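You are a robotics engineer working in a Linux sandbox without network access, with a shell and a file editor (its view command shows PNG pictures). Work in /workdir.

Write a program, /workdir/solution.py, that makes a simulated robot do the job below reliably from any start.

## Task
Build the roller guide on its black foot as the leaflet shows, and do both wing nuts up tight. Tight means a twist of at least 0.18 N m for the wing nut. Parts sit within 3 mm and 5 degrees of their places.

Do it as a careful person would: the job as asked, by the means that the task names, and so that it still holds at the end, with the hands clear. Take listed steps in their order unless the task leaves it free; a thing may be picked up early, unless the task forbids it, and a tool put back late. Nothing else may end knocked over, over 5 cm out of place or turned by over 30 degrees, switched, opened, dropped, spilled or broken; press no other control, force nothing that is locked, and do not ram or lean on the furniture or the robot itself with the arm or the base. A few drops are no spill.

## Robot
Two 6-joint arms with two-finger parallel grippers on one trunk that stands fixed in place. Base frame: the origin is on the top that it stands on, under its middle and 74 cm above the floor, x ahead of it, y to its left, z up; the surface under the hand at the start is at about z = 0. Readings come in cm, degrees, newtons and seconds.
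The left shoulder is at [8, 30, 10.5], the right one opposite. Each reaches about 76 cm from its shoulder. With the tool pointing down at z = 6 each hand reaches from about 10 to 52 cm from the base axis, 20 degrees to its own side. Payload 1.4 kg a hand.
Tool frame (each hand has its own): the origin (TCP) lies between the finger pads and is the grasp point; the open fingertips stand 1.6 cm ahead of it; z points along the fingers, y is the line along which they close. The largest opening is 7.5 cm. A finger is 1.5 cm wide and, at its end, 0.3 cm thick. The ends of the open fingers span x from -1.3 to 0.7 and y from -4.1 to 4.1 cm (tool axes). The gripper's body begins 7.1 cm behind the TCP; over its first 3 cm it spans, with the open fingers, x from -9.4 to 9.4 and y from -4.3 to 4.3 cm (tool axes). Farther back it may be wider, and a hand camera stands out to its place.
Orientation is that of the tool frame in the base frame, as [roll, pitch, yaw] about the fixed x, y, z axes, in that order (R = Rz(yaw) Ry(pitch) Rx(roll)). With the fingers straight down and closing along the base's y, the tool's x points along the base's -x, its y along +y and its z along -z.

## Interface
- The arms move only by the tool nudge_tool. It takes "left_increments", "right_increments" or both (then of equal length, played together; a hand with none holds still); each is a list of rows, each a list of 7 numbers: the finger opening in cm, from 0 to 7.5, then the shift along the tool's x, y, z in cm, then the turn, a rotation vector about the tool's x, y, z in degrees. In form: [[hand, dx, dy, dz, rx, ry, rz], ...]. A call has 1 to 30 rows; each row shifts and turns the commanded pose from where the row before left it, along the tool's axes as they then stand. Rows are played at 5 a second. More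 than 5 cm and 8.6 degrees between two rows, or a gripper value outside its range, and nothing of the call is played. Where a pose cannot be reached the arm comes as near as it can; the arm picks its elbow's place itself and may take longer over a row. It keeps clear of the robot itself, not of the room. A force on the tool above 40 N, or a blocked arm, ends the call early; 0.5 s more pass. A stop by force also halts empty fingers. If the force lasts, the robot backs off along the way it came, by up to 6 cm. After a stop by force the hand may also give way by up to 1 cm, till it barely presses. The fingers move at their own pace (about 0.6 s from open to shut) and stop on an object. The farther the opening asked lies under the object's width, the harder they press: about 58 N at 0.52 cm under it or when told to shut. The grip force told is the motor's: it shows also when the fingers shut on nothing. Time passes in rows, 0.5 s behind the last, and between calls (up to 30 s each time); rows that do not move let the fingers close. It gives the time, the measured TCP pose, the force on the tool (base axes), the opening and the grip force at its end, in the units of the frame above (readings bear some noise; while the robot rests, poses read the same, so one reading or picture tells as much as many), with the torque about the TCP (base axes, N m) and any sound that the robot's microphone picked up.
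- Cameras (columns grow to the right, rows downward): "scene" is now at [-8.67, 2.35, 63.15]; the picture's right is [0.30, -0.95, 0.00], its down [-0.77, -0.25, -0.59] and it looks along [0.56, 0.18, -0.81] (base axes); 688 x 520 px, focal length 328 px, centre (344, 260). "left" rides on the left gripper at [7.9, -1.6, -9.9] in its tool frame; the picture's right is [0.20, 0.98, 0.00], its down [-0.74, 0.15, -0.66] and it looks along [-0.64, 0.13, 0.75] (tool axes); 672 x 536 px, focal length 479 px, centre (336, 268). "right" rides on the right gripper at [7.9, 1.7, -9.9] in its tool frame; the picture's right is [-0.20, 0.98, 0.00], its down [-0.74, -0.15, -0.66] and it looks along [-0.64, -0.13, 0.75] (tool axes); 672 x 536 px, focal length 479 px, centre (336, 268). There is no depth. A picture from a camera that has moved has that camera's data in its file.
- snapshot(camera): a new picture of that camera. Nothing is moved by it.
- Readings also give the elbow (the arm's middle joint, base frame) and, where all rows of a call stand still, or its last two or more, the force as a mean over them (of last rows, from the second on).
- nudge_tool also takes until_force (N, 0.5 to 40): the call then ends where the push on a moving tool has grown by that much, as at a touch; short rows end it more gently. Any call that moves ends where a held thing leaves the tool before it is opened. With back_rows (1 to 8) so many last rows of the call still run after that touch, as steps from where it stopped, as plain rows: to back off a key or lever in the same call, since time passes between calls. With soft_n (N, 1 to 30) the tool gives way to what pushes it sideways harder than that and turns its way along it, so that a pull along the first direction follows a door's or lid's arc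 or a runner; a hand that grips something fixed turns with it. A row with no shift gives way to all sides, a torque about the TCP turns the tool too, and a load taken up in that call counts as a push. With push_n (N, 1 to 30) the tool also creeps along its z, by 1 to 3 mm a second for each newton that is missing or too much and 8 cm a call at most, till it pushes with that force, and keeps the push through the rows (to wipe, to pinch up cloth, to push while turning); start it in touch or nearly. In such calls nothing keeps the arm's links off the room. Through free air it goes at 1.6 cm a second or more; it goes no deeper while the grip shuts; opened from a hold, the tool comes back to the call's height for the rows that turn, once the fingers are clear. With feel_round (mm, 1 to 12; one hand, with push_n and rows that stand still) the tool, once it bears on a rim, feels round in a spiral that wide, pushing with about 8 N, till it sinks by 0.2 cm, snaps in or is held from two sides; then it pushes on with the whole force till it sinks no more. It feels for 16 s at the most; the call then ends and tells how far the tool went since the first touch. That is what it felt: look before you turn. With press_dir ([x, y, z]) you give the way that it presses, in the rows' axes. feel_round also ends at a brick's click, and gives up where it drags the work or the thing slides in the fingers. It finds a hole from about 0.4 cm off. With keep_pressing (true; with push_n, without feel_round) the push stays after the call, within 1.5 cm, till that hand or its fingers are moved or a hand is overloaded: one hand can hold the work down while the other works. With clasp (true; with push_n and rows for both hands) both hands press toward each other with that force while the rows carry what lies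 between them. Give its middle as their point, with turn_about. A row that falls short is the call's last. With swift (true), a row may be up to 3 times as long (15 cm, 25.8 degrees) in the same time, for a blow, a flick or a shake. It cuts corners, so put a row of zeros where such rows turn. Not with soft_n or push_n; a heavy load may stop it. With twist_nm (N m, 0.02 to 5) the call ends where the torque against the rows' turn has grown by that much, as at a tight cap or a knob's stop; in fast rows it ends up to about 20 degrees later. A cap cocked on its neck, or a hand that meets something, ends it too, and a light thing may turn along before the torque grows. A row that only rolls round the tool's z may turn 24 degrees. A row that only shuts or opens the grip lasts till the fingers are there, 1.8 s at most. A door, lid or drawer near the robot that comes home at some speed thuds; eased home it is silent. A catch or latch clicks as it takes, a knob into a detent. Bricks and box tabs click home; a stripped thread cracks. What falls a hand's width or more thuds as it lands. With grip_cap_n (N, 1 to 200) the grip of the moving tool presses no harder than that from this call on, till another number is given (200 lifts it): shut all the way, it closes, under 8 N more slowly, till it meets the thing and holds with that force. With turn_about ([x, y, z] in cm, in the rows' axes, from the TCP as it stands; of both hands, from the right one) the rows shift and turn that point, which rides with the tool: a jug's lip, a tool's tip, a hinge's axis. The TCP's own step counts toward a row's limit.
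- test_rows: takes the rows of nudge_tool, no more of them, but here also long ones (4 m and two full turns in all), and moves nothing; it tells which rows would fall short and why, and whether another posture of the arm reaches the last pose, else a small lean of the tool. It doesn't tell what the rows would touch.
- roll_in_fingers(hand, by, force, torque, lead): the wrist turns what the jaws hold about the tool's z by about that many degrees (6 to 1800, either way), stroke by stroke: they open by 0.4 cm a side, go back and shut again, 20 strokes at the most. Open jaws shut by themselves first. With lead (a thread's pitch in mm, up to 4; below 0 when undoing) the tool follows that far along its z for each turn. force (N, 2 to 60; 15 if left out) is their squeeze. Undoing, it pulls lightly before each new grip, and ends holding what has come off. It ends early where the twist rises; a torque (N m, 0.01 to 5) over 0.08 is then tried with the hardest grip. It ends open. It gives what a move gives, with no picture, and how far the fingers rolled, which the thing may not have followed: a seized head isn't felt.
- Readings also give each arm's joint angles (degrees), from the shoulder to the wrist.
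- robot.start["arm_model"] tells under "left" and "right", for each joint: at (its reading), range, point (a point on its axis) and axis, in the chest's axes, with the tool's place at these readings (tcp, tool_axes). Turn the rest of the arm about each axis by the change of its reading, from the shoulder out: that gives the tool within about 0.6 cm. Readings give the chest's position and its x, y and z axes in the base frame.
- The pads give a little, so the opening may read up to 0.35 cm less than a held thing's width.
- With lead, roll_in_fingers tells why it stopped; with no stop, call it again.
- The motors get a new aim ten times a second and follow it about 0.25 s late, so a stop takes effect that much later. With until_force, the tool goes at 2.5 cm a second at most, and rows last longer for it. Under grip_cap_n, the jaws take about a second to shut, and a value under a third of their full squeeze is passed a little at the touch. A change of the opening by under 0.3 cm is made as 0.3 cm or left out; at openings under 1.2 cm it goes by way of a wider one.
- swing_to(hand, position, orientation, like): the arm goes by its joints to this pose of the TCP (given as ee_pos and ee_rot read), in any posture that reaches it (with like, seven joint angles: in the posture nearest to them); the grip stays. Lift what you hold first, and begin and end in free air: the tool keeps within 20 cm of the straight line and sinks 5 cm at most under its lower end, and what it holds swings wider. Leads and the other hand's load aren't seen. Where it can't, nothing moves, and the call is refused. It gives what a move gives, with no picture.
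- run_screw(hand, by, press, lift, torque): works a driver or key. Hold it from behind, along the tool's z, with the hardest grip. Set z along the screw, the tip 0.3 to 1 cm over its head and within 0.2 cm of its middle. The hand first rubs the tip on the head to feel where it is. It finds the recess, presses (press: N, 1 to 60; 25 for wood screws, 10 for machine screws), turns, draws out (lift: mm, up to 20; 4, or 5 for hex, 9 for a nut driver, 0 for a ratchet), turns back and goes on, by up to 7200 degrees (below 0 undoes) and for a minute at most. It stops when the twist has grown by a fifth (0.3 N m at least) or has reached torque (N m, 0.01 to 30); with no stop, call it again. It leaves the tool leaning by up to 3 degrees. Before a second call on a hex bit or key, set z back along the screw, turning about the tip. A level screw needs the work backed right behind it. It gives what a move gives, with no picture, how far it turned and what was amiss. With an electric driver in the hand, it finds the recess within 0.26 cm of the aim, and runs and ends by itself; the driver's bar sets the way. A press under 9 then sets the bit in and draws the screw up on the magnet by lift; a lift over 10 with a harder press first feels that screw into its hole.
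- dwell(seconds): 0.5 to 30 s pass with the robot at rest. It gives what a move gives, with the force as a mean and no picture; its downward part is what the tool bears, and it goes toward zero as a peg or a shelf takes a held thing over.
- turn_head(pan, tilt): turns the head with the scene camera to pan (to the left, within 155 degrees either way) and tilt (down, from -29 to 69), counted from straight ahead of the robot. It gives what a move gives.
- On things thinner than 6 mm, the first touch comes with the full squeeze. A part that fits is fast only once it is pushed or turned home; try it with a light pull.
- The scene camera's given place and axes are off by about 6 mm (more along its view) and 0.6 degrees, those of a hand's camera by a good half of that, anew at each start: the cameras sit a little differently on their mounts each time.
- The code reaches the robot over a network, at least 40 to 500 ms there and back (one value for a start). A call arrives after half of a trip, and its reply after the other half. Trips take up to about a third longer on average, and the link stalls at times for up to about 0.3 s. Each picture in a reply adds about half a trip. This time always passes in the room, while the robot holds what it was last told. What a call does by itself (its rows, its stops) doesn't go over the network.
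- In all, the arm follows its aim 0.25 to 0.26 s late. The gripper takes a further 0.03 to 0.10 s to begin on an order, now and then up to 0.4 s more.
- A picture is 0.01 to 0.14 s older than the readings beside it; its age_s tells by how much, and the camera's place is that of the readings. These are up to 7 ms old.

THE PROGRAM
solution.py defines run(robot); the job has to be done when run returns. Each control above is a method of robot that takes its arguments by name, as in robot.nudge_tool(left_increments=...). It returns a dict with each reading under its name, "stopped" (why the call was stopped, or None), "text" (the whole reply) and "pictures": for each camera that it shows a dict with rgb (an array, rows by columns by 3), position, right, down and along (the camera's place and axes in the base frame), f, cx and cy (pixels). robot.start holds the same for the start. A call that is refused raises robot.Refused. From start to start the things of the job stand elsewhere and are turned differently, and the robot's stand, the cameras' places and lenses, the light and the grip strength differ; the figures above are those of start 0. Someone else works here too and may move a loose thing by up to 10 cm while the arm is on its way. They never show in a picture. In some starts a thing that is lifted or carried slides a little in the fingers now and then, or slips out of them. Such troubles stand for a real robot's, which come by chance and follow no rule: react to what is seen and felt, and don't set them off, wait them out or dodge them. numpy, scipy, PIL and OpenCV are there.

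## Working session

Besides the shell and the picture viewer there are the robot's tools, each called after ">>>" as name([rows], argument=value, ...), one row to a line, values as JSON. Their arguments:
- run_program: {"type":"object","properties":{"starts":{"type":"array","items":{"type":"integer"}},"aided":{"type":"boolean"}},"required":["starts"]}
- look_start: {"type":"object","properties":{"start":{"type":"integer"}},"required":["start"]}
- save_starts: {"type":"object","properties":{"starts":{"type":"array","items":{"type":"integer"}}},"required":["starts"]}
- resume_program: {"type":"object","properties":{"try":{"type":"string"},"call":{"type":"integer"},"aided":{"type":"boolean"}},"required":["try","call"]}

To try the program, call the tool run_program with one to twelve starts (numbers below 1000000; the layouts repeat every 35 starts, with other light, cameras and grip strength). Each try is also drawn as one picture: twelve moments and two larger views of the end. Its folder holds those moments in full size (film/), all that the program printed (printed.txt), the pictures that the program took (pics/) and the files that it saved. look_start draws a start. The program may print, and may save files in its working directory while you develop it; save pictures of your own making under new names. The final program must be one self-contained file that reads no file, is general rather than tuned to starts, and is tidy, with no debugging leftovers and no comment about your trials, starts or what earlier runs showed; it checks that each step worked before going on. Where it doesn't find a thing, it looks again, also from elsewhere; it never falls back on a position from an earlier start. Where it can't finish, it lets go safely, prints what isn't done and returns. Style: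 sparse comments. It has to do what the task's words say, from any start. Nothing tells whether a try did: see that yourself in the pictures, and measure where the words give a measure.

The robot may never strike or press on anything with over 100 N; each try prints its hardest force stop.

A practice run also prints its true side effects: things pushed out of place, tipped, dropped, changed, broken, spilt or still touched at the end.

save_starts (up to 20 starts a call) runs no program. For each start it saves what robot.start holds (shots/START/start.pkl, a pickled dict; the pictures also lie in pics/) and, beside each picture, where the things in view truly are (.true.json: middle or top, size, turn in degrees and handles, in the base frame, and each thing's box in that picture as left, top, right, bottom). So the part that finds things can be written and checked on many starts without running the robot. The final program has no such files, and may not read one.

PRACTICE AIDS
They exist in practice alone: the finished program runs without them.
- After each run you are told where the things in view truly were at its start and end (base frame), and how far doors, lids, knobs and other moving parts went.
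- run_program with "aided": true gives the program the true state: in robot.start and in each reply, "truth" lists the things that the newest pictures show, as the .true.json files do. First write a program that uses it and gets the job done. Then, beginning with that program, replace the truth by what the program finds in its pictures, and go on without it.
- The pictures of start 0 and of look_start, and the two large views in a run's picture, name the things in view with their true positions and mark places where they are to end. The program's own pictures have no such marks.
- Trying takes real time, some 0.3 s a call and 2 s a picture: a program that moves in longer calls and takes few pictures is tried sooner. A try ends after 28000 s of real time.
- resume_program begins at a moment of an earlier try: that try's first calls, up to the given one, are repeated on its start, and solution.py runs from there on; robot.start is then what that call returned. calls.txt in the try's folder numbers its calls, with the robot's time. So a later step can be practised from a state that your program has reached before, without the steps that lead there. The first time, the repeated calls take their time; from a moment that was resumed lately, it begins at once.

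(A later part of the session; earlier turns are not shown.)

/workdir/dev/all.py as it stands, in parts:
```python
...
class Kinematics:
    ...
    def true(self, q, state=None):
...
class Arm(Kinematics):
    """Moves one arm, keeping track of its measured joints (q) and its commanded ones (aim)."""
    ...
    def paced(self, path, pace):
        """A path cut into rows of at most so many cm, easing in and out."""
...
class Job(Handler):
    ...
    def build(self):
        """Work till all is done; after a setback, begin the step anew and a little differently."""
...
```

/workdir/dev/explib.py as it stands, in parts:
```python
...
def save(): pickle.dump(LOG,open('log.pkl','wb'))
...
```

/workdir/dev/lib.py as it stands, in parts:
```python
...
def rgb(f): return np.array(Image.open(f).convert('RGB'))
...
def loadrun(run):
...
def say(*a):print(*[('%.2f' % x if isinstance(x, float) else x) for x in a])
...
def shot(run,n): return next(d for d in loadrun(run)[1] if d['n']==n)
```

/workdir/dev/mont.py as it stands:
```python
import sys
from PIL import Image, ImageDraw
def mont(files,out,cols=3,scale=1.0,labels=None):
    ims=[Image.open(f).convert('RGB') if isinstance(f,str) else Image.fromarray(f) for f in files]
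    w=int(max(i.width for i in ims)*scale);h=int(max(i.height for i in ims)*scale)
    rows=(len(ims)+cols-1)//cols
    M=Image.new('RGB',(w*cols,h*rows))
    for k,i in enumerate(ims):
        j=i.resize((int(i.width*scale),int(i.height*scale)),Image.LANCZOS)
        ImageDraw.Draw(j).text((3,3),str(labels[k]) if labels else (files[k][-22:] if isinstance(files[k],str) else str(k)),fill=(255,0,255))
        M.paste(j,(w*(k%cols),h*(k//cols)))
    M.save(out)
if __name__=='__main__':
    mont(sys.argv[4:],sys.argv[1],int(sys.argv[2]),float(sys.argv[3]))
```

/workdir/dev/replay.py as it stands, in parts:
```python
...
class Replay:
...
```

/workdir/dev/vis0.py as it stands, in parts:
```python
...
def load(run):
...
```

```bash
cd /workdir/dev; cat > t37.py <<'E'
from replay import *
import replay
run=sys.argv[1]
R=Replay(run,int(sys.argv[2])); replay.PROXY=R; replay.say=lambda *a:None
_f=Arm.follow; rows=[]
def follow(self,path,pace=3.5,**o):
    q0=self.q.copy(); P=self.paced(path,pace); r=_f(self,path,pace,**o)
    e=(self.true(self.q)-self.true(path[-1]))[:3,3]*10
    rows.append(dict(n=R.n,who=sys._getframe(2).f_code.co_name,q0=q0,P=P,aim=self.aim,q=self.q.copy(),e=e,ok=r,load=self.load and self.load.kind))
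    return r
Arm.follow=follow
j=Job(R)
try: j.build()
except (End,Setback) as e: pass
pickle.dump(rows,open('/tmp/mv_'+run.split('/')[-1]+'.pkl','wb'))
E
export OMP_NUM_THREADS=1 OPENBLAS_NUM_THREADS=1 SRC=/workdir/dev/src_v3; python t37.py ../runs/022_start4 297 2>/dev/null & python t37.py ../runs/022_start3 390 2>/dev/null; wait; python - <<'E'
import pickle,numpy as np
np.set_printoptions(precision=2,suppress=True,linewidth=200)
D=np.pi/180
for s,a,b in ((4,252,297),(3,339,380)):
  for r in pickle.load(open(f'/tmp/mv_022_start{s}.pkl','rb')):
    if a<=r['n']<=b and r['who'] in('insert',) and r['ok'] and len(r['P']):
        P=r['P']
        if abs(P[-1]-r['q0'])[[0,2,3,4,5]].max()<1e-6: continue
        print(r['n'],len(P),'e',r['e'].round(0),'dq',(r['q']-P[-1])/D,'lead',(r['aim']-P[-1])/D,'aim-q',(r['aim']-r['q'])/D)
  print((r['q']/D))
E
```

```text
255 4 e [  1.  -2. -12.] dq [-0.12  1.39 -0.39  0.48 -0.15 -0.21] lead [ 0.05 -0.62  0.65 -0.62 -0.55  0.36] aim-q [ 0.17 -2.01  1.04 -1.1  -0.39  0.57]
262 5 e [-1. -1. -8.] dq [-0.07  0.75  0.01  0.21 -0.41 -0.25] lead [ 0.06 -0.62  0.65 -0.59  0.38  0.24] aim-q [ 0.13 -1.36  0.63 -0.8   0.79  0.5 ]
268 5 e [-1. -2. -7.] dq [ 0.03  0.51  0.27  0.19 -0.11 -0.03] lead [ 0.07 -0.61  0.64 -0.6   0.32  0.26] aim-q [ 0.04 -1.12  0.37 -0.79  0.43  0.28]
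275 5 e [-0. -4. -7.] dq [-0.12  0.06  0.97  0.04 -0.19 -0.14] lead [ 0.08 -0.6   0.48  0.14  0.26  0.13] aim-q [ 0.21 -0.66 -0.49  0.1   0.45  0.27]
279 5 e [-1. -0. -0.] dq [ 0.08  0.22 -0.44  0.56  0.02  0.13] lead [ 0.01 -0.48  0.03 -0.39 -0.01 -0.07] aim-q [-0.06 -0.7   0.47 -0.95 -0.03 -0.21]
283 5 e [-1. -1. -7.] dq [ 0.07  0.51  0.2   0.18 -0.04  0.09] lead [-0.04 -0.61  0.62 -0.37  0.27 -0.02] aim-q [-0.11 -1.12  0.42 -0.54  0.31 -0.11]
292 3 e [ 1. -2. -4.] dq [-0.16  0.58 -0.57  0.83 -0.12  0.13] lead [-0.21 -0.5   0.65 -0.62 -0.16 -0.33] aim-q [-0.05 -1.08  1.22 -1.45 -0.04 -0.46]
[74.66 48.06 40.71 57.44 23.66 29.07]
342 4 e [ 0. -1. -2.] dq [-0.06  0.09  0.27  0.06  0.03  0.02] lead [ 0.01 -0.36  0.65 -0.62  0.14 -0.07] aim-q [ 0.06 -0.45  0.38 -0.68  0.11 -0.09]
348 4 e [1. 0. 2.] dq [-0.02  0.25 -0.78  0.57  0.23  0.01] lead [ 0.11 -0.18  0.28 -0.39  0.39 -0.01] aim-q [ 0.13 -0.42  1.06 -0.96  0.15 -0.03]
354 4 e [ 0. -0. -3.] dq [-0.04  0.38 -0.06  0.14 -0.04 -0.09] lead [ 0.07 -0.61  0.65 -0.62  0.21 -0.29] aim-q [ 0.12 -0.99  0.71 -0.76  0.24 -0.2 ]
361 4 e [ 0. -2. -3.] dq [-0.12  0.19  0.37  0.02 -0.12 -0.05] lead [-0.01 -0.6   0.63 -0.19  0.06 -0.17] aim-q [ 0.1  -0.79  0.26 -0.21  0.18 -0.13]
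368 4 e [ 0. -1. -1.] dq [-0.1   0.1   0.06  0.17 -0.11 -0.15] lead [-0.12 -0.48  0.58 -0.61 -0.44 -0.16] aim-q [-0.02 -0.58  0.52 -0.78 -0.33 -0.  ]
372 4 e [ 0. -0. -3.] dq [-0.04  0.72 -0.58  0.52 -0.03  0.11] lead [-0.04 -0.62  0.65 -0.62  0.13  0.14] aim-q [-0.   -1.33  1.23 -1.14  0.16  0.03]
379 3 e [-0. -1. -3.] dq [-0.03  0.7  -0.49  0.67 -0.02 -0.03] lead [-0.14 -0.62  0.65 -0.62  0.02 -0.21] aim-q [-0.12 -1.32  1.14 -1.29  0.04 -0.17]
[ 76.13  37.07  46.31  78.3   -3.11 -16.77]
```

```bash
cd /workdir/runs; for s in 0 10 15 17 2 21 28 3 32 33 4 9; do awk -v s=$s '/DRIFT 0.12|DRIFT 0.36|left the tool|slipped/{print s": "$0}' 022_start$s/say.txt | cut -c1-130; done; sed -n 455,500p 022_start4/say.txt | cut -c1-170
```

```text
0: 134  270    see washer 0.98/172/0.6 [-0.7  0.2 -0.5  0.8 -1.8 -0.1] DRIFT 0.12
10:  83  146    see axle 0.70/185/1.1 [-0.1 -0.1  0.6 -5.3 -4.2 -0. ] DRIFT 0.12
10: 137  228    see washer 0.95/174/1.5 [-0.7  0.9 -0.  -6.3 -4.2 -0.2] DRIFT 0.12
10: 157  258    see washer 0.97/145/0.6 [ 0.3 -0.5 -0.1  1.6  1.9  0.1] DRIFT 0.12
10: 175  284    see washer 0.95/158/0.8 [-0.   0.1  0.8 -4.2 -2.5 -0.1] DRIFT 0.12
10: 194  314    see washer 0.98/142/1.1 [ 0.1 -0.1  1.2 -5.1 -3.3 -0.2] DRIFT 0.12
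10: 206  336    see bush 0.96/119/0.4 [-0.3 -0.1 -1.3  0.5 -0.1  0. ] DRIFT 0.12
10: 280  443    see roller 0.92/558/1.8 [-0.4  1.4 -4.9  2.   0.7 -0.5] DRIFT 0.12
10: 417  669    see nut 0.79/373/2.1 [ 2.   0.3  4.1 -0.8  5.3  0.1] DRIFT 0.12
10: 419  670    see nut 0.76/385/1.0 [ 0.7  0.   0.3 -0.1  4.6 -0.5] DRIFT 0.12
15:  96  156    see washer 0.96/154/0.9 [-0.1  0.2  0.7 -3.5 -4.1 -0. ] DRIFT 0.12
15: 108  173    see washer 0.92/178/0.6 [-0.1 -0.2  0.4 -1.8 -3.1 -0.1] DRIFT 0.12
15: 136  213    see washer 0.95/171/0.7 [-0.6  0.2 -0.4 -0.8 -2.5 -0.1] DRIFT 0.12
17:  96  170    see washer 0.96/218/1.5 [ 1.6  0.4  1.2 -0.6  3.5 -0.1] DRIFT 0.12
17: 118  204    see washer 0.97/191/0.9 [ 0.  -0.1  1.1 -0.7 -5.3 -0.1] DRIFT 0.12
17: 146  252    see washer 0.97/159/1.0 [-0.1 -0.1  0.8  0.3 -6.  -0.1] DRIFT 0.12
17: 156  265    see bush 0.98/132/0.2 [ 0.1 -0.2  0.2  0.1 -0.1 -0. ] DRIFT 0.12
17: 158  269    see bush 0.95/142/0.4 [-0.5  0.1 -0.2 -0.  -1.   0. ] DRIFT 0.12
17: 236  382    see roller 0.95/598/0.4 [ 0.3 -0.1 -0.1 -0.7 -1.6  0.4] DRIFT 0.12
17: 263  422    see roller 0.96/417/0.5 [ 0.3 -0.4 -1.2 -0.7 -0.4  0.2] DRIFT 0.12
17: 285  456    see spacer 0.96/138/0.4 [ 0.4  0.  -0.8 -0.5  0.7  0. ] DRIFT 0.12
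17: 348  555    see rail 0.84/1417/0.2 [-0.1 -0.   0.4  0.1 -0.2 -0. ] DRIFT 0.12
2: 146  233    see washer 0.95/167/1.8 [-1.4  0.9 -0.8 -5.5 -4.6 -0.2] DRIFT 0.12
2: 242  367    see washer 0.97/156/1.0 [ 0.1 -0.1  1.1 -2.9 -4.7 -0.2] DRIFT 0.12
2: 266  406    see washer 0.95/152/1.0 [ 0.  -0.1  1.1 -3.6 -4.2 -0.2] DRIFT 0.12
2: 398  596    see roller 0.89/157/0.4 [-0.3 -0.2 -0.2 -0.3  1.  -0. ] DRIFT 0.12
2: 475  718    see rail 0.77/1756/0.4 [-0.2  0.3  0.8  0.3 -0.4 -0.4] DRIFT 0.12
2: 654 1078    see nut 0.70/407/2.2 [2.3 0.6 4.  0.1 1.9 0.3] DRIFT 0.12
21:  47   92    see axle 0.84/194/1.7 [-0.9  1.3 -4.2  1.3  1.5 -0. ] DRIFT 0.12
21:  54  101    see axle 0.75/200/1.2 [ 0.   1.4 -1.3  3.4  0.2 -0. ] DRIFT 0.12
21: 117  191    see washer 0.96/146/1.1 [-0.2  0.   0.6 -6.3 -0.2  0. ] DRIFT 0.12
21: 154  253    see washer 0.96/133/1.0 [-0.1  0.   0.7 -5.6 -2.  -0.1] DRIFT 0.12
21: 168  279    see bush 0.95/107/0.3 [-0.3 -0.2  0.2 -0.2  0.1 -0. ] DRIFT 0.12
21: 189  308    see bush 0.94/120/0.4 [-0.1 -0.  -0.9  0.   2.  -0. ] DRIFT 0.12
28:  91  170    see axle 0.94/174/0.6 [ 0.5 -0.1  0.1  2.1  1.7  0. ] DRIFT 0.12
28: 142  259    see washer 0.99/155/0.5 [ 0.3  0.   0.5 -1.6  2.5 -0.1] DRIFT 0.12
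28: 443  813    see rail 0.80/1570/0.9 [ 1.   0.1  1.   0.5 -0.1  0.1] DRIFT 0.12
28: 475  870    see nut 0.73/371/1.7 [ 0.8  0.8  1.9  0.4  4.7 -2.3] DRIFT 0.12
28: 622 1210    see nut 0.74/365/1.6 [ 1.8  0.3  0.8 -1.5  3.1  0.3] DRIFT 0.12
28: 624 1212    see nut 0.70/361/1.3 [ 0.2 -0.  -2.3  1.6 -1.2  2.3] DRIFT 0.12
3:  35   76    see axle 0.95/153/0.3 [ 0.2 -0.2 -0.7 -0.6 -0.3 -0.1] DRIFT 0.12
3: 100  182    see washer 0.96/140/1.0 [-0.1  0.   0.7 -1.5 -5.5 -0.1] DRIFT 0.12
3: 411  684    see rail 0.82/1494/0.7 [-0.7  0.3  0.9  0.4  0.6 -0.1] DRIFT 0.12
3: 419  695    see rail 0.84/1665/0.2 [ 0.  -0.   0.2 -0.8 -1.1 -0.1] DRIFT 0.12
3: 441  723    see nut 0.73/408/1.8 [-1.4  0.4  4.7  0.4 -5.9  1.1] DRIFT 0.12
32:  68  156    see axle 0.95/227/0.9 [-1.   0.4  0.  -1.1 -2.6 -0. ] DRIFT 0.12
32: 147  335    see washer 0.95/150/0.9 [-0.2 -0.   0.9  0.  -5.3 -0.2] DRIFT 0.12
33:  33   68    see axle 0.93/307/2.1 [-0.1  2.6  1.4 -0.4 -0.4  0.1] DRIFT 0.12
33: 113  188    see washer 0.94/173/1.1 [ 0.5 -1.2  1.6 -0.8 -0.3 -0. ] DRIFT 0.12
33: 152  243    see washer 0.96/177/1.2 [ 1.5 -0.2  1.3 -0.4  0.6 -0. ] DRIFT 0.12
33: 214  353    see bush 0.58/164/1.2 [-1.9 -1.6  0.4 -0.6  2.   0.2] DRIFT 0.12
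33: 227  376    see bush 0.71/205/3.7 [-11.7   0.1   1.7   0.8  33.6   0.8] DRIFT 0.36
4:  96  148    see washer 0.96/149/1.1 [-0.1  0.   0.7 -5.9 -2.3 -0.1] DRIFT 0.12
4: 114  172    see washer 0.96/166/1.0 [-0.1  0.2  0.5 -5.2 -2.8 -0.1] DRIFT 0.12
4: 135  200    see washer 0.98/135/1.0 [ 0.1  0.1  0.7 -5.1 -3.  -0.1] DRIFT 0.12
4: 145  215    see bush 0.87/150/1.8 [-2.6  0.8  0.4 -0.2  4.9 -1.4] DRIFT 0.12
4: 147  218    see bush 0.90/227/2.2 [-2.9 -0.4  6.2  0.6 -6.1  1.9] DRIFT 0.12
4: 221  315    see roller 0.94/550/0.9 [-0.5  0.8 -1.8  0.5  0.4 -0. ] DRIFT 0.12
4: 370  549 STOP stopped in row 5 (left hand): the held thing left the tool; the commanded pose is now the 
4: 370  549 SETBACK the left arm was stopped: stopped in row 5 (left hand): the held thing left the tool; the commanded pose is no
4: 394  598 STOP stopped in row 19 (left hand): the held thing left the tool; the commanded pose is now the
4: 394  598 SETBACK the left arm was stopped: stopped in row 19 (left hand): the held thing left the tool; the commanded pose is n
9: 124  219    see washer 0.95/136/1.0 [ 0.   0.3  0.6 -5.6 -0.4  0.1] DRIFT 0.12
9: 144  251    see washer 0.89/144/1.3 [-0.6  0.5  0.2 -5.2 -4.7 -0.1] DRIFT 0.12
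356  530    miss [-0.1 -0.3 68.7 -0.  -0.1]
356  530 aim 0.05 0
357  532 sunk [ 1.  -0.6 58.5 -3.   1.2] [-1.4 -0.4  0.1]
359  534    see spacer 0.85/135/0.5 [-0.   0.   0.  -0.   0.   0.5] 
359  534    see foot 0.87/1115/1.3 [-0.2 -0.   0.  -0.   0.  -0. ] 
359  534    miss [ 0.3  0.  49.7 -0.2  0. ]
362  537    see foot 0.89/1121/1.0 [ 0.2 -0.1  0.  -0.   0.   0. ] 
362  537    see spacer 0.91/145/0.6 [-0.1  0.1 -0.  -0.1 -0.2  0. ] 
362  537 TRUE spacer [6.38 0.   3.2 ] tilt 0 yaw 56.0 foot [29.5, 25.0] -171.00
362  537 plan rail [47.173 10.888  0.595] left cost 0.9 tilt nan goal [30.681 24.605  4.838]
364  541    see rail 0.82/1444/0.9 [-0.   0.1 -0.   0.  -0.   0. ] 
364  541 replan left cost 0.9 tilt 0 goal [30.684 24.609  4.838]
366  543    see rail 0.75/1927/4.1 [-0.  -0.2 -0.   0.  -0.   0. ] 
366  543 at grasp [-1.335 -1.574 -2.007]
368  545    see rail 0.76/1921/3.4 [ 0.1 -0.1 -0.   0.  -0.   0. ] 
368  545 at grasp [ 0.36  -0.409 -0.627]
369  547 shut 3.07 [-2.53  1.1   2.19]
370  549 STOP stopped in row 5 (left hand): the held thing left the tool; the commanded pose is now the 
370  549 SETBACK the left arm was stopped: stopped in row 5 (left hand): the held thing left the tool; the commanded pose is now the measured one
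383  569 survey lea(64,22)3.0 foo(31,25)3.0 bus(27,24)3.0 bus(31,25)3.0 rol(34,25)3.0 rol(31,25)3.0 spa(24,24)3.0 rol(27,24)3.0 bus(34,25)3.0 was(27,24)3.0 was(31,25)3.0 
383  569 plan rail [47.399 10.968  0.6  ] left cost 1.7 tilt 0 goal [30.688 24.617  4.839]
386  585    see rail 0.84/1392/1.0 [ 1.5  5.  -0.   0.  -0.  -0.6] 
386  585 replan left cost 0.9 tilt 0 goal [30.715 24.61   4.839]
388  587    see rail 0.78/1960/1.3 [ 0.1 -0.1  0.   0.   0.1 -0. ] 
388  587 at grasp [-0.369 -2.932  1.877]
390  589    see rail 0.76/1922/3.4 [ 0.3 -0.2 -0.   0.  -0.   0. ] 
390  589 at grasp [-1.17   0.041 -1.618]
391  591 shut 3.07 [-0.7  -0.22  2.17]
393  592    see rail 0.85/1603/0.9 [ 0.4 -0.3 -0.4 -0.2  0.3  0. ] 
393  592 in hand [ 1.474 -0.237 -1.847 -0.039  0.144  0.005]
394  598 STOP stopped in row 19 (left hand): the held thing left the tool; the commanded pose is now the
394  598 SETBACK the left arm was stopped: stopped in row 19 (left hand): the held thing left the tool; the commanded pose is now the measured one
403  612 survey lea(64,22)3.0 foo(31,25)3.0 bus(27,24)3.0 bus(31,25)3.0 rol(34,25)3.0 rol(31,25)3.0 spa(24,24)3.0 rol(27,24)3.0 bus(34,25)3.0 was(27,24)3.0 was(31,25)3.0 
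403  612 plan nut [ 42.611 -28.324   0.85 ] none
405  622    see nut 0.71/262/1.4 [12.5 -6.6  0.  -0.  -0.   3. ] 
405  622 SETBACK no rail where one was expected
405  622 plan nut [58.651 -1.058  0.85 ] none
407  625    see axle 0.56/90/1.1 [0. 0. 0. 0. 0. 0.] 
407  625    see nut 0.34/172/0.4 [0. 0. 0. 0. 0. 0.] 
407  625    see nut 0.41/207/1.4 [0. 0. 0. 0. 0. 0.] 
407  625 SETBACK no rail where one was expected
407  625 SETBACK no rail was seen
417  644 survey lea(64,22)3.0 foo(31,25)3.0 bus(27,24)3.0 bus(31,25)3.0 rol(34,25)3.0 rol(31,25)3.0 spa(24,24)3.0 rol(27,24)3.0 bus(34,25)3.0 was(27,24)3.0 was(31,25)3.0 
417  644 SETBACK no rail was seen
417  644 cpu 83.28
```

```bash
cd /workdir/dev; python - <<'E'
from lib import *
for s in (4,2,3,9,10,17,28):
    L,P=loadrun(f'../runs/022_start{s}')
    lines=[l.split() for l in open(f'../runs/022_start{s}/say.txt')]
    n0=min(int(l[0]) for l in lines if l[2:4]==['plan','rail'])
    ns=[int(l[0]) for l in lines if l[2]=='shut' and int(l[0])>n0][:2 if s==4 else 1]
    for n in ns:
      for d in L[n:n+4]:
        t=[t for t in d.get('truth',[]) if t['name']=='top rail']
        print(s,d['n'],d['call'],d.get('left_width'),d.get('left_grasp_force'),d.get('right_grasp_force'),d.get('left_ee_pos'),[(x['centre'],x['tilt'],x['yaw']) for x in t],d.get('sound'))
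L,P=loadrun('../runs/022_start4'); print(L[370]['text'][:600]); print(L[394]['text'][:600])
fs=[shot('/workdir/runs/022_start4',n)['file'] for n in (368,390,393)]
Image.fromarray(np.hstack([rgb(f)[50:450,100:600] for f in fs])).save('/workdir/v.png')
E
```

```text
4 369 nudge_tool 3.07 50.1 0.1 [46.16, 10.35, 2.49] [([46.0, 11.4, 0.6], 0, -90.0)] None
4 370 nudge_tool 0.0 39.3 0.0 [46.17, 10.37, 6.15] [([45.7, 11.6, 0.6], 0, -90.0)] None
4 371 swing_to 0.0 38.6 0.2 [46.15, 10.36, 6.15] [([45.7, 11.6, 0.6], 0, -90.0)] None
4 372 nudge_tool 1.39 0.1 0.1 [46.16, 10.34, 6.16] [([45.7, 11.6, 0.6], 0, -90.0)] None
4 391 nudge_tool 3.07 50.6 0.1 [45.89, 10.44, 2.65] [([45.7, 11.6, 0.6], 0, -90.0)] None
4 392 nudge_tool 3.07 50.1 0.1 [45.76, 10.57, 6.21] [([45.7, 11.6, 4.1], 1, -90.0)] None
4 393 snapshot None None None None [([45.7, 11.6, 4.1], 1, -90.0)] None
4 394 nudge_tool 0.0 39.0 0.0 [29.52, 24.76, 10.72] [([28.7, 29.8, 1.5], 136, 9.0)] None
2 469 nudge_tool 2.67 0.1 59.8 [-8.6, 61.07, 21.16] [([34.7, -23.2, 0.6], 0, -167.0)] None
2 470 nudge_tool 2.67 0.1 59.8 [-8.6, 61.08, 21.16] [([34.1, -23.3, 4.1], 1, -167.0)] None
2 471 snapshot None None None None [([34.1, -23.3, 4.1], 1, -167.0)] None
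2 472 nudge_tool 2.67 0.0 59.2 [-8.6, 61.1, 21.18] [([38.3, 11.6, 9.0], 3, -96.0)] None
3 407 nudge_tool 2.7 0.1 58.8 [-8.7, 61.43, 20.88] [([38.8, -7.3, 0.6], 0, -99.0)] None
3 408 nudge_tool 2.7 0.1 59.1 [-8.7, 61.43, 20.88] [([38.6, -7.4, 3.8], 1, -99.0)] None
3 409 snapshot None None None None [([38.6, -7.3, 3.8], 1, -99.0)] None
3 410 nudge_tool 2.7 0.1 58.8 [-8.7, 61.44, 20.88] [([15.2, 8.7, 9.1], 1, -118.0)] None
9 347 nudge_tool 4.59 0.0 55.7 [-8.72, 61.67, 21.08] [([35.0, -42.6, 0.6], 0, -161.0)] None
9 348 nudge_tool 4.59 0.1 55.5 [-8.73, 61.67, 21.08] [([35.0, -42.6, 4.1], 0, -161.0)] None
9 349 snapshot None None None None [([35.0, -42.6, 4.1], 0, -161.0)] None
9 350 nudge_tool 4.59 0.1 56.4 [-8.73, 61.67, 21.08] [([27.4, 2.6, 9.0], 0, -36.0)] None
10 377 nudge_tool 2.66 0.1 59.7 [-8.62, 61.44, 21.18] [([23.2, -32.8, 0.6], 1, 166.0)] None
10 378 nudge_tool 2.66 0.1 60.3 [-8.62, 61.44, 21.18] [([23.2, -32.9, 4.5], 1, 166.0)] None
10 379 snapshot None None None None [([23.2, -32.9, 4.5], 1, 166.0)] None
10 380 nudge_tool 2.66 0.0 60.2 [-8.62, 61.45, 21.18] [([34.9, -5.1, 4.6], 1, -141.0)] None
17 331 nudge_tool 2.66 0.1 53.7 [-8.54, 61.3, 21.16] [([55.3, -15.5, 0.6], 0, -173.0)] None
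17 332 nudge_tool 2.66 0.1 53.7 [-8.54, 61.3, 21.16] [([55.0, -15.6, 4.0], 1, -173.0)] None
17 333 snapshot None None None None [([55.0, -15.6, 4.1], 1, -173.0)] None
17 334 nudge_tool 2.66 0.0 54.0 [-8.54, 61.32, 21.17] [([12.5, 9.8, 8.4], 1, -81.0)] None
28 422 nudge_tool 2.69 0.0 51.1 [-8.57, 61.43, 21.15] [([37.9, -19.1, 0.6], 0, 2.0)] None
28 423 nudge_tool 2.69 0.2 51.4 [-8.57, 61.43, 21.15] [([37.6, -19.2, 4.0], 1, 2.0)] None
28 424 snapshot None None None None [([37.6, -19.2, 4.0], 1, 2.0)] None
28 425 nudge_tool 2.69 0.0 50.8 [-8.57, 61.45, 21.16] [([17.1, 8.0, 4.1], 2, 57.0)] None
time: 548.6
left_ee_pos: [46.17, 10.37, 6.15]
left_ee_rot: [176.8, 1.3, 87.9]
left_contact_force: [0.2, 0.0, 0.0]
left_wrist_torque: [-0.01, -0.01, 0.02]
left_width: 0.0
left_grasp_force: 39.3
left_joint angles: [31.1, 42.9, 0.0, 59.9, 73.7, 90.4, -61.0]
left_elbow: [23.1, 19.68, 29.79]
right_ee_pos: [-8.41, -61.31, 21.22]
right_ee_rot: [179.6, 20.5, 65.2]
right_contact_force: [0.4, -0.2, -0.3]
right_wrist_torque: [-0.03, 0.02, 0.03]
right_width: 4.58
right_grasp_force: 0.0
right_joint angles: [-114.9, 9.9, 0.0, 73.6, 76.0, 89.6, -0.2]
right_elbow: [3.19, -35.91, 36.49]
left joints allow a tur
time: 597.8
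left_ee_pos: [29.52, 24.76, 10.72]
left_ee_rot: [-179.7, 2.7, -173.0]
left_contact_force: [-0.9, 0.0, -0.1]
left_wrist_torque: [-0.02, -0.03, 0.01]
left_width: 0.0
left_grasp_force: 39.0
left_joint angles: [9.8, 0.0, 0.0, 108.2, 69.1, 90.5, 16.8]
left_elbow: [7.99, 29.7, 36.91]
right_ee_pos: [-8.42, -61.31, 21.21]
right_ee_rot: [179.7, 20.4, 65.2]
right_contact_force: [0.9, 0.2, 0.8]
right_wrist_torque: [-0.02, 0.01, -0.01]
right_width: 4.58
right_grasp_force: 0.0
right_joint angles: [-114.9, 9.9, 0.0, 73.6, 76.0, 89.6, -0.1]
right_elbow: [3.19, -35.91, 36.49]
left joints allow a t
```

View /workdir/v.png

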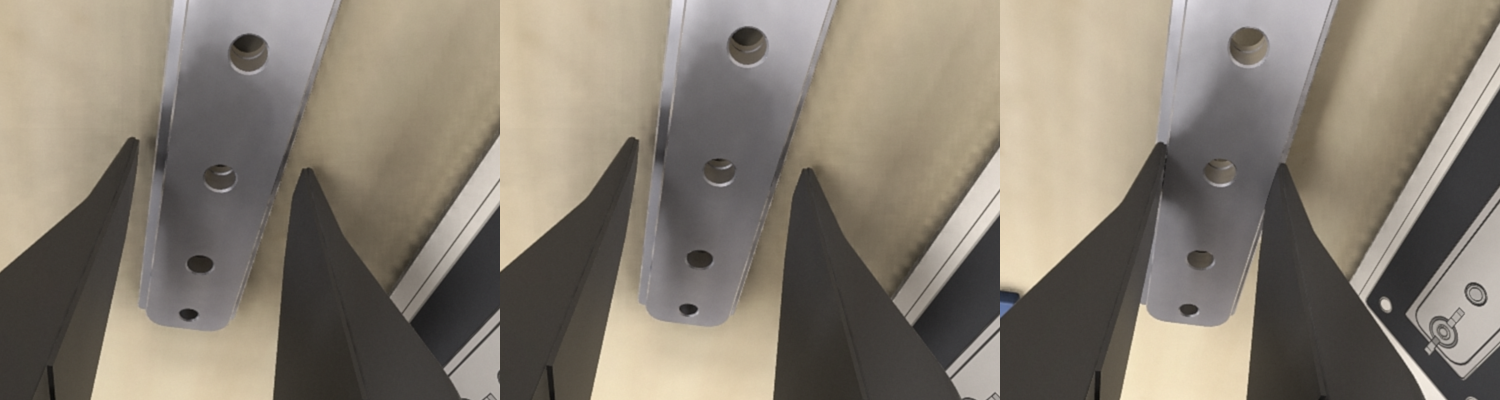

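```bash
cd /workdir/runs; sed -n 232,283p 022_start33/say.txt | cut -c1-210; echo ==== 21; sed -n 1p 022_start21/say.txt; sed -n 250,295p 022_start21/say.txt | cut -c1-210
```

```text
199  312    miss [ 0.4  1.2 36.9 -0.6 -0.3]
202  315    see foot 0.92/1144/0.9 [-0.1 -0.   0.  -0.   0.   0. ] 
202  315    see bush 0.94/171/0.8 [ 0.3  0.2  0.1 -0.1  0.2 -0. ] 
202  315 TRUE bush [0.  0.  3.3] tilt 0 yaw 156.0 foot [37.8, 20.3] -42.00
202  315 plan bush [66.257 45.683  0.7  ] none
204  325    see board 0.99/144/1.1 [ 0.1 -0.  -0.  -0.  -0.   0. ] 
204  325    see stand 0.79/533/4.0 [ 1.9 -1.2  0.1 -0.1  0.   0.2] 
204  325    see bush 0.73/123/1.1 [-0.  -0.1 -0.  -1.3 -0.   0. ] 
204  325 replan none
204  325 SETBACK no way to take the bush
204  325 plan bush [66.21  45.682  0.7  ] left cost 7.8 tilt 50 goal [36.045 22.433  4.007]
206  336    see board 0.00/0/0.0 [0. 0. 0. 0. 0. 0.] 
206  336    see stand 0.92/136/1.1 [-0.  -0.1 -0.  -0.  -0.1  0.2] 
206  336    see bush 0.61/227/0.6 [-0.   0.  -0.2 -5.  -0.   0. ] DRIFT 1.20
206  336 replan none
206  336 SETBACK no way to take the bush
207  345 plan bush [66.136 45.783  0.701] left cost 9.5 tilt 50 goal [36.042 22.437  4.007]
209  347    see board 0.00/0/0.0 [0. 0. 0. 0. 0. 0.] 
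209  347    see stand 0.85/106/4.9 [-0.  -0.1  0.   0.  -0.   0.1] 
209  347    see bush 0.61/218/1.2 [ 0.  -0.9  1.  -9.4 -0.   0. ] DRIFT 1.20
209  347 replan left cost 7.9 tilt 50 goal [36.047 22.429  4.007]
211  350    see bush 0.49/202/3.2 [ 0.  -3.5  1.5 -5.4  0.  -0. ] DRIFT 0.25
211  350 at grasp [-1.049 -2.489 -0.221]
212  351 shut 1.27 [ 0.58 -0.18  1.21]
214  353    see bush 0.58/164/1.2 [-1.9 -1.6  0.4 -0.6  2.   0.2] DRIFT 0.12
214  353 in hand [-1.175 -2.755  2.402 -6.124  1.859  0.023]
216  360    see bush 0.55/165/0.8 [-0.2 -0.1  0.5 -0.2  0.3  1.2] 
216  360    see foot 0.91/1303/3.1 [ 0.1 -0.1  0.  -0.  -0.  -0. ] 
216  360    see axle 0.00/0/0.0 [0. 0. 0. 0. 0. 0.] 
216  360    miss [ 2.  -1.1 77.9 -0.3 -0.1]
218  362    see bush 0.52/169/0.4 [-0.1 -0.   0.1 -0.1  0.1  0.7] 
218  362    see foot 0.91/1446/1.4 [ 0.   0.2  0.  -0.  -0.  -0. ] 
218  362    see axle 0.00/0/0.0 [0. 0. 0. 0. 0. 0.] 
218  362    miss [ 2.9 -1.1 62.7 -0.5 -0.4]
221  368 aim 0.02 3
222  370 sunk [ 0.9 -0.1 51.8 -1.4 -0.9] [-1.6  1.7  1.5]
224  372    see bush 0.56/151/0.3 [-0.1 -0.   0.  -0.   0.1  0.7] 
224  372    see foot 0.87/1370/1.4 [-0.1 -0.1 -0.  -0.  -0.   0.1] 
224  372    see axle 0.00/0/0.0 [0. 0. 0. 0. 0. 0.] 
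224  372    miss [ 1.2 -3.8 44.2 -0.6  1.4]
227  376    see bush 0.49/168/0.3 [ 0.1 -0.  -0.1 -0.  -0.1  0.3] 
227  376    see bush 0.71/205/3.7 [-11.7   0.1   1.7   0.8  33.6   0.8] DRIFT 0.36
227  376    see foot 0.91/1480/2.2 [ 0.2 -0.3 -0.  -0.  -0.   0.1] 
227  376    see axle 0.00/0/0.0 [0. 0. 0. 0. 0. 0.] 
227  376    miss [  0.5  10.4  64.   -0.2 -31.8]
230  382 aim 0.08 3
231  387 sunk [  1.8  -0.7  54.8  -9.2 -22.5] [-0.6 -0.3  1.5]
232  389 STOP stopped in row 8 (left hand): the arm was blocked (forearm on something outside); the comm
232  389 SETBACK the left arm was stopped: stopped in row 8 (left hand): the arm was blocked (forearm on something outside); the commanded pose is now the measured one
234  391 SETBACK no room to set the bush down
234  391 SETBACK no room to set the bush down
234  391 SETBACK no room to set the bush down
==== 21
 10   21 survey lea(64,7)0.0 sta(45,30)0.6 boa(33,29)0.6 foo(19,22)0.9 tra(36,-16)1.0 spa(36,-19)0.0 spa(36,-14)0.0 rai(42,9)1.0 rol(31,-2)0.9 rol(29,-24)0.9 rol(29,-16)0.9 spa(25,2)0.9 nut(44,-5)0.8 nut(53,-19)0.8 spa(46,-12)0.8 bus(16,38)0.6 was(30,24)0.5 bus(41,30)0.5 bus(35,29)0.5 was(30,29)0.4 was(31,34)0.4 axl(45,34)0.2 axl(46,25)0.2 axl(45,30)0.2
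199  321    see bush 0.95/152/1.1 [ 0.5 -0.1  0.1  0.2  0.2 -0. ] 
199  321 TRUE bush [0.  0.  3.3] tilt 0 yaw -86.0 foot [18.9, 22.6] 92.00
199  321 plan bush [41.641 29.72   0.7  ] none
201  332    see board 0.90/778/1.5 [ 0.  0. -0.  0.  0.  0.] 
201  332    see stand 0.75/691/1.7 [ 0.1  0.   0.  -0.  -0.   0. ] 
201  332    see bush 0.84/163/0.3 [-0.  -0.3 -1.3 -1.8  0.  -0. ] DRIFT 1.20
201  332 replan none
201  332 SETBACK no way to take the bush
201  332 plan bush [41.763 29.694  0.7  ] none
203  353    see board 0.90/760/5.7 [ 0.  -0.  -0.   0.   0.  -0.1] 
203  353    see stand 0.73/704/1.5 [ 0.  0.  0. -0. -0. -0.] 
203  353    see bush 0.85/164/1.2 [-0.   0.1  0.1  0.   0.   0. ] 
203  353 replan none
203  353 SETBACK no way to take the bush
203  353 plan bush [41.754 29.685  0.7  ] none
205  372    see board 0.91/778/3.8 [ 0.  0. -0.  0.  0. -0.] 
205  372    see stand 0.75/692/1.4 [ 0. -0.  0. -0. -0.  0.] 
205  372    see bush 0.87/163/0.1 [-0.  0. -0.  0.  0.  0.] 
205  372 replan none
205  372 SETBACK no way to take the bush
205  372 SETBACK no bush was seen
214  397 survey lea(64,7)3.0 foo(19,22)3.0 bus(19,19)3.0 was(19,22)3.0 bus(19,22)3.0 was(20,19)3.0 was(19,26)3.0 axl(19,19)3.0 axl(19,26)3.0 axl(19,22)3.0 sta(45,30)0.7 boa(33,29)0.7 tra(36,-16)0.7 spa(36,-19)0
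214  397 plan bush [41.423 29.645  0.7  ] left cost 13.4 tilt 50 goal [19.261 26.026  4.005]
216  410    see board 0.76/757/0.7 [ 0.1  0.9 -0.  -0.  -0.  -1.7] 
216  410    see stand 0.74/1049/1.8 [-0.7  1.2  0.  -0.  -0.1 -1. ] 
216  410    see bush 0.92/187/0.4 [ 0.  -1.  -0.6 -3.7 -0.   0. ] 
216  410 replan left cost 12.4 tilt 50 goal [19.281 26.03   4.004]
218  414    see bush 0.88/138/1.5 [-0.  -0.3  0.1 -0.1 -0.   0. ] 
218  414 at grasp [ 1.328 -0.468 -0.148]
219  415 shut 1.25 [-0.44  0.4   1.72]
221  416    see bush 0.80/156/0.5 [-0.1 -0.   0.4  0.  -0.5 -0. ] 
221  416 in hand [-0.879 -0.096 -0.751 -0.2   -0.338 -0.089]
223  424    see bush 0.90/157/1.0 [ 0.1  0.1  0.4 -0.  -0.3 -0.1] 
223  424    see foot 0.92/869/2.8 [ 0.1  0.2  0.  -0.  -0.   0.2] 
223  424    see axle 0.00/0/0.0 [0. 0. 0. 0. 0. 0.] 
223  424    miss [ 0.7 -2.3 81.2 -0.4  1.2]
224  425 SETBACK the left arm was stopped: left hand out of reach, approached as far as the arm can
226  429 route margin -89.06
229  437    see bush 0.92/157/0.4 [-0.   0.   0.2  0.  -0.1 -0. ] 
229  437    see foot 0.92/979/3.3 [-0.2  0.   0.   0.  -0.  -0.2] 
229  437    see axle 0.86/31/1.3 [-0.  -0.  -0.   1.  -1.1  0. ] 
229  437    miss [ 5.   1.5 76.1 -0.6 -0.1]
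230  438 SETBACK the left arm was stopped: left hand out of reach, approached as far as the arm can
232  442 route margin -88.94
234  448    see bush 0.86/157/0.8 [-0.  -0.  -0.  -0.   0.  -0.1] 
234  448    see foot 0.00/0/0.0 [0. 0. 0. 0. 0. 0.] 
```

```bash
cd /workdir/dev; python - <<'E'
from lib import *
for s in (21,10,17,32,33):
    L,P=loadrun(f'../runs/022_start{s}')
    for d in L:
        k=[k for k in d if 'out of reach' in k]
        if k or d.get('stopped'):
            h='left' if 'left_increments' in d['kw'] or d['kw'].get('hand')=='left' else 'right'
            print(s,d['n'],d['call'],h,d[h+'_ee_pos'],d[h+'_joint angles'],len(d['kw'].get(h+'_increments',[])),(d[k[0]] if k else d['stopped'])[:260])
E
```

```text
21 224 nudge_tool left [19.06, 26.68, 9.71] [79.0, -5.6, 0.0, 143.6, 80.9, 125.8, -43.2] 4 row 3 (row 3: the arm would meet the robot's body; short by 0.5 cm and 0.0 degrees)
21 230 nudge_tool left [19.13, 26.67, 9.49] [78.3, -6.1, 0.0, 143.7, 80.3, 125.5, -44.6] 4 row 3 (row 3: the arm would meet the robot's body; short by 0.4 cm and 0.0 degrees)
21 235 nudge_tool left [15.32, 6.75, 3.31] [65.8, -24.6, 0.0, 149.7, 19.0, 85.7, -3.2] 9 row 3 (row 3: the arm would meet the robot's body; short by 0.4 cm and 0.0 degrees)
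10 550 nudge_tool right [-8.41, -12.21, 9.82] [119.5, -16.3, 0.0, 124.8, 60.0, 90.4, 63.2] 20 row 18 (row 18: the arm would meet the robot's body; short by 1.0 cm and 4.0 degrees)
10 552 nudge_tool right [-8.41, -12.21, 9.71] [119.4, -15.9, 0.0, 124.7, 60.0, 90.3, 63.1] 4 row 1 (row 1: the arm would meet the robot's body; short by 0.4 cm and 2.0 degrees)
10 554 nudge_tool right [-8.42, -12.21, 9.69] [119.5, -15.9, 0.0, 124.8, 60.0, 90.4, 63.1] 4 row 1 (row 1: the arm would meet the robot's body; short by 0.4 cm and 2.0 degrees)
10 567 nudge_tool right [-8.46, -12.62, 9.37] [120.1, -15.6, 0.0, 125.1, 60.4, 90.5, 63.7] 20 row 18 (row 18: the arm would meet the robot's body; short by 0.6 cm and 3.0 degrees)
10 569 nudge_tool right [-8.63, -12.31, 10.1] [120.0, -16.1, 0.0, 124.0, 60.8, 90.4, 63.7] 5 row 3 (row 3: the arm would meet the robot's body; short by 1.2 cm and 5.0 degrees)
17 576 nudge_tool left [14.03, 16.74, 8.03] [58.0, -19.1, 0.0, 130.1, 65.4, 88.8, -2.0] 4 row 4 (row 4: the arm would meet the robot's body; short by 0.0 cm and 4.0 degrees)
17 590 nudge_tool left [14.06, 16.69, 7.96] [57.8, -19.3, 0.0, 130.3, 65.0, 88.8, -1.2] 4 row 3 (row 3: the arm would meet the robot's body; short by 0.0 cm and 3.0 degrees)
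17 605 nudge_tool left [14.12, 16.61, 8.1] [57.7, -19.4, 0.0, 130.0, 65.2, 88.8, -1.1] 4 row 2 (row 2: the arm would meet the robot's body; short by 0.0 cm and 3.0 degrees)
17 620 nudge_tool left [14.08, 16.69, 7.92] [57.8, -19.3, 0.0, 130.4, 65.0, 88.8, -1.2] 4 row 2 (row 2: the arm would meet the robot's body; short by 0.0 cm and 4.0 degrees)
17 634 nudge_tool left [14.1, 16.7, 7.97] [57.8, -19.4, 0.0, 130.3, 65.0, 88.8, -1.2] 4 row 4 (row 4: the arm would meet the robot's body; short by 0.0 cm and 4.0 degrees)
17 648 nudge_tool left [13.99, 16.77, 7.99] [58.0, -19.2, 0.0, 130.2, 65.4, 89.0, -1.1] 4 row 4 (row 4: the arm would meet the robot's body; short by 0.0 cm and 4.0 degrees)
32 235 nudge_tool left [36.5, 30.68, 12.31] [-0.4, -16.0, 0.0, 123.4, 36.7, 94.1, 9.8] 13 stopped in row 13 (left hand): the arm was blocked; the commanded pose is now the measured one
33 232 nudge_tool left [35.31, 20.92, 10.58] [50.8, 32.8, 0.0, 119.3, 75.0, 167.1, -51.7] 8 stopped in row 8 (left hand): the arm was blocked (forearm on something outside); the commanded pose is now the measured one
```

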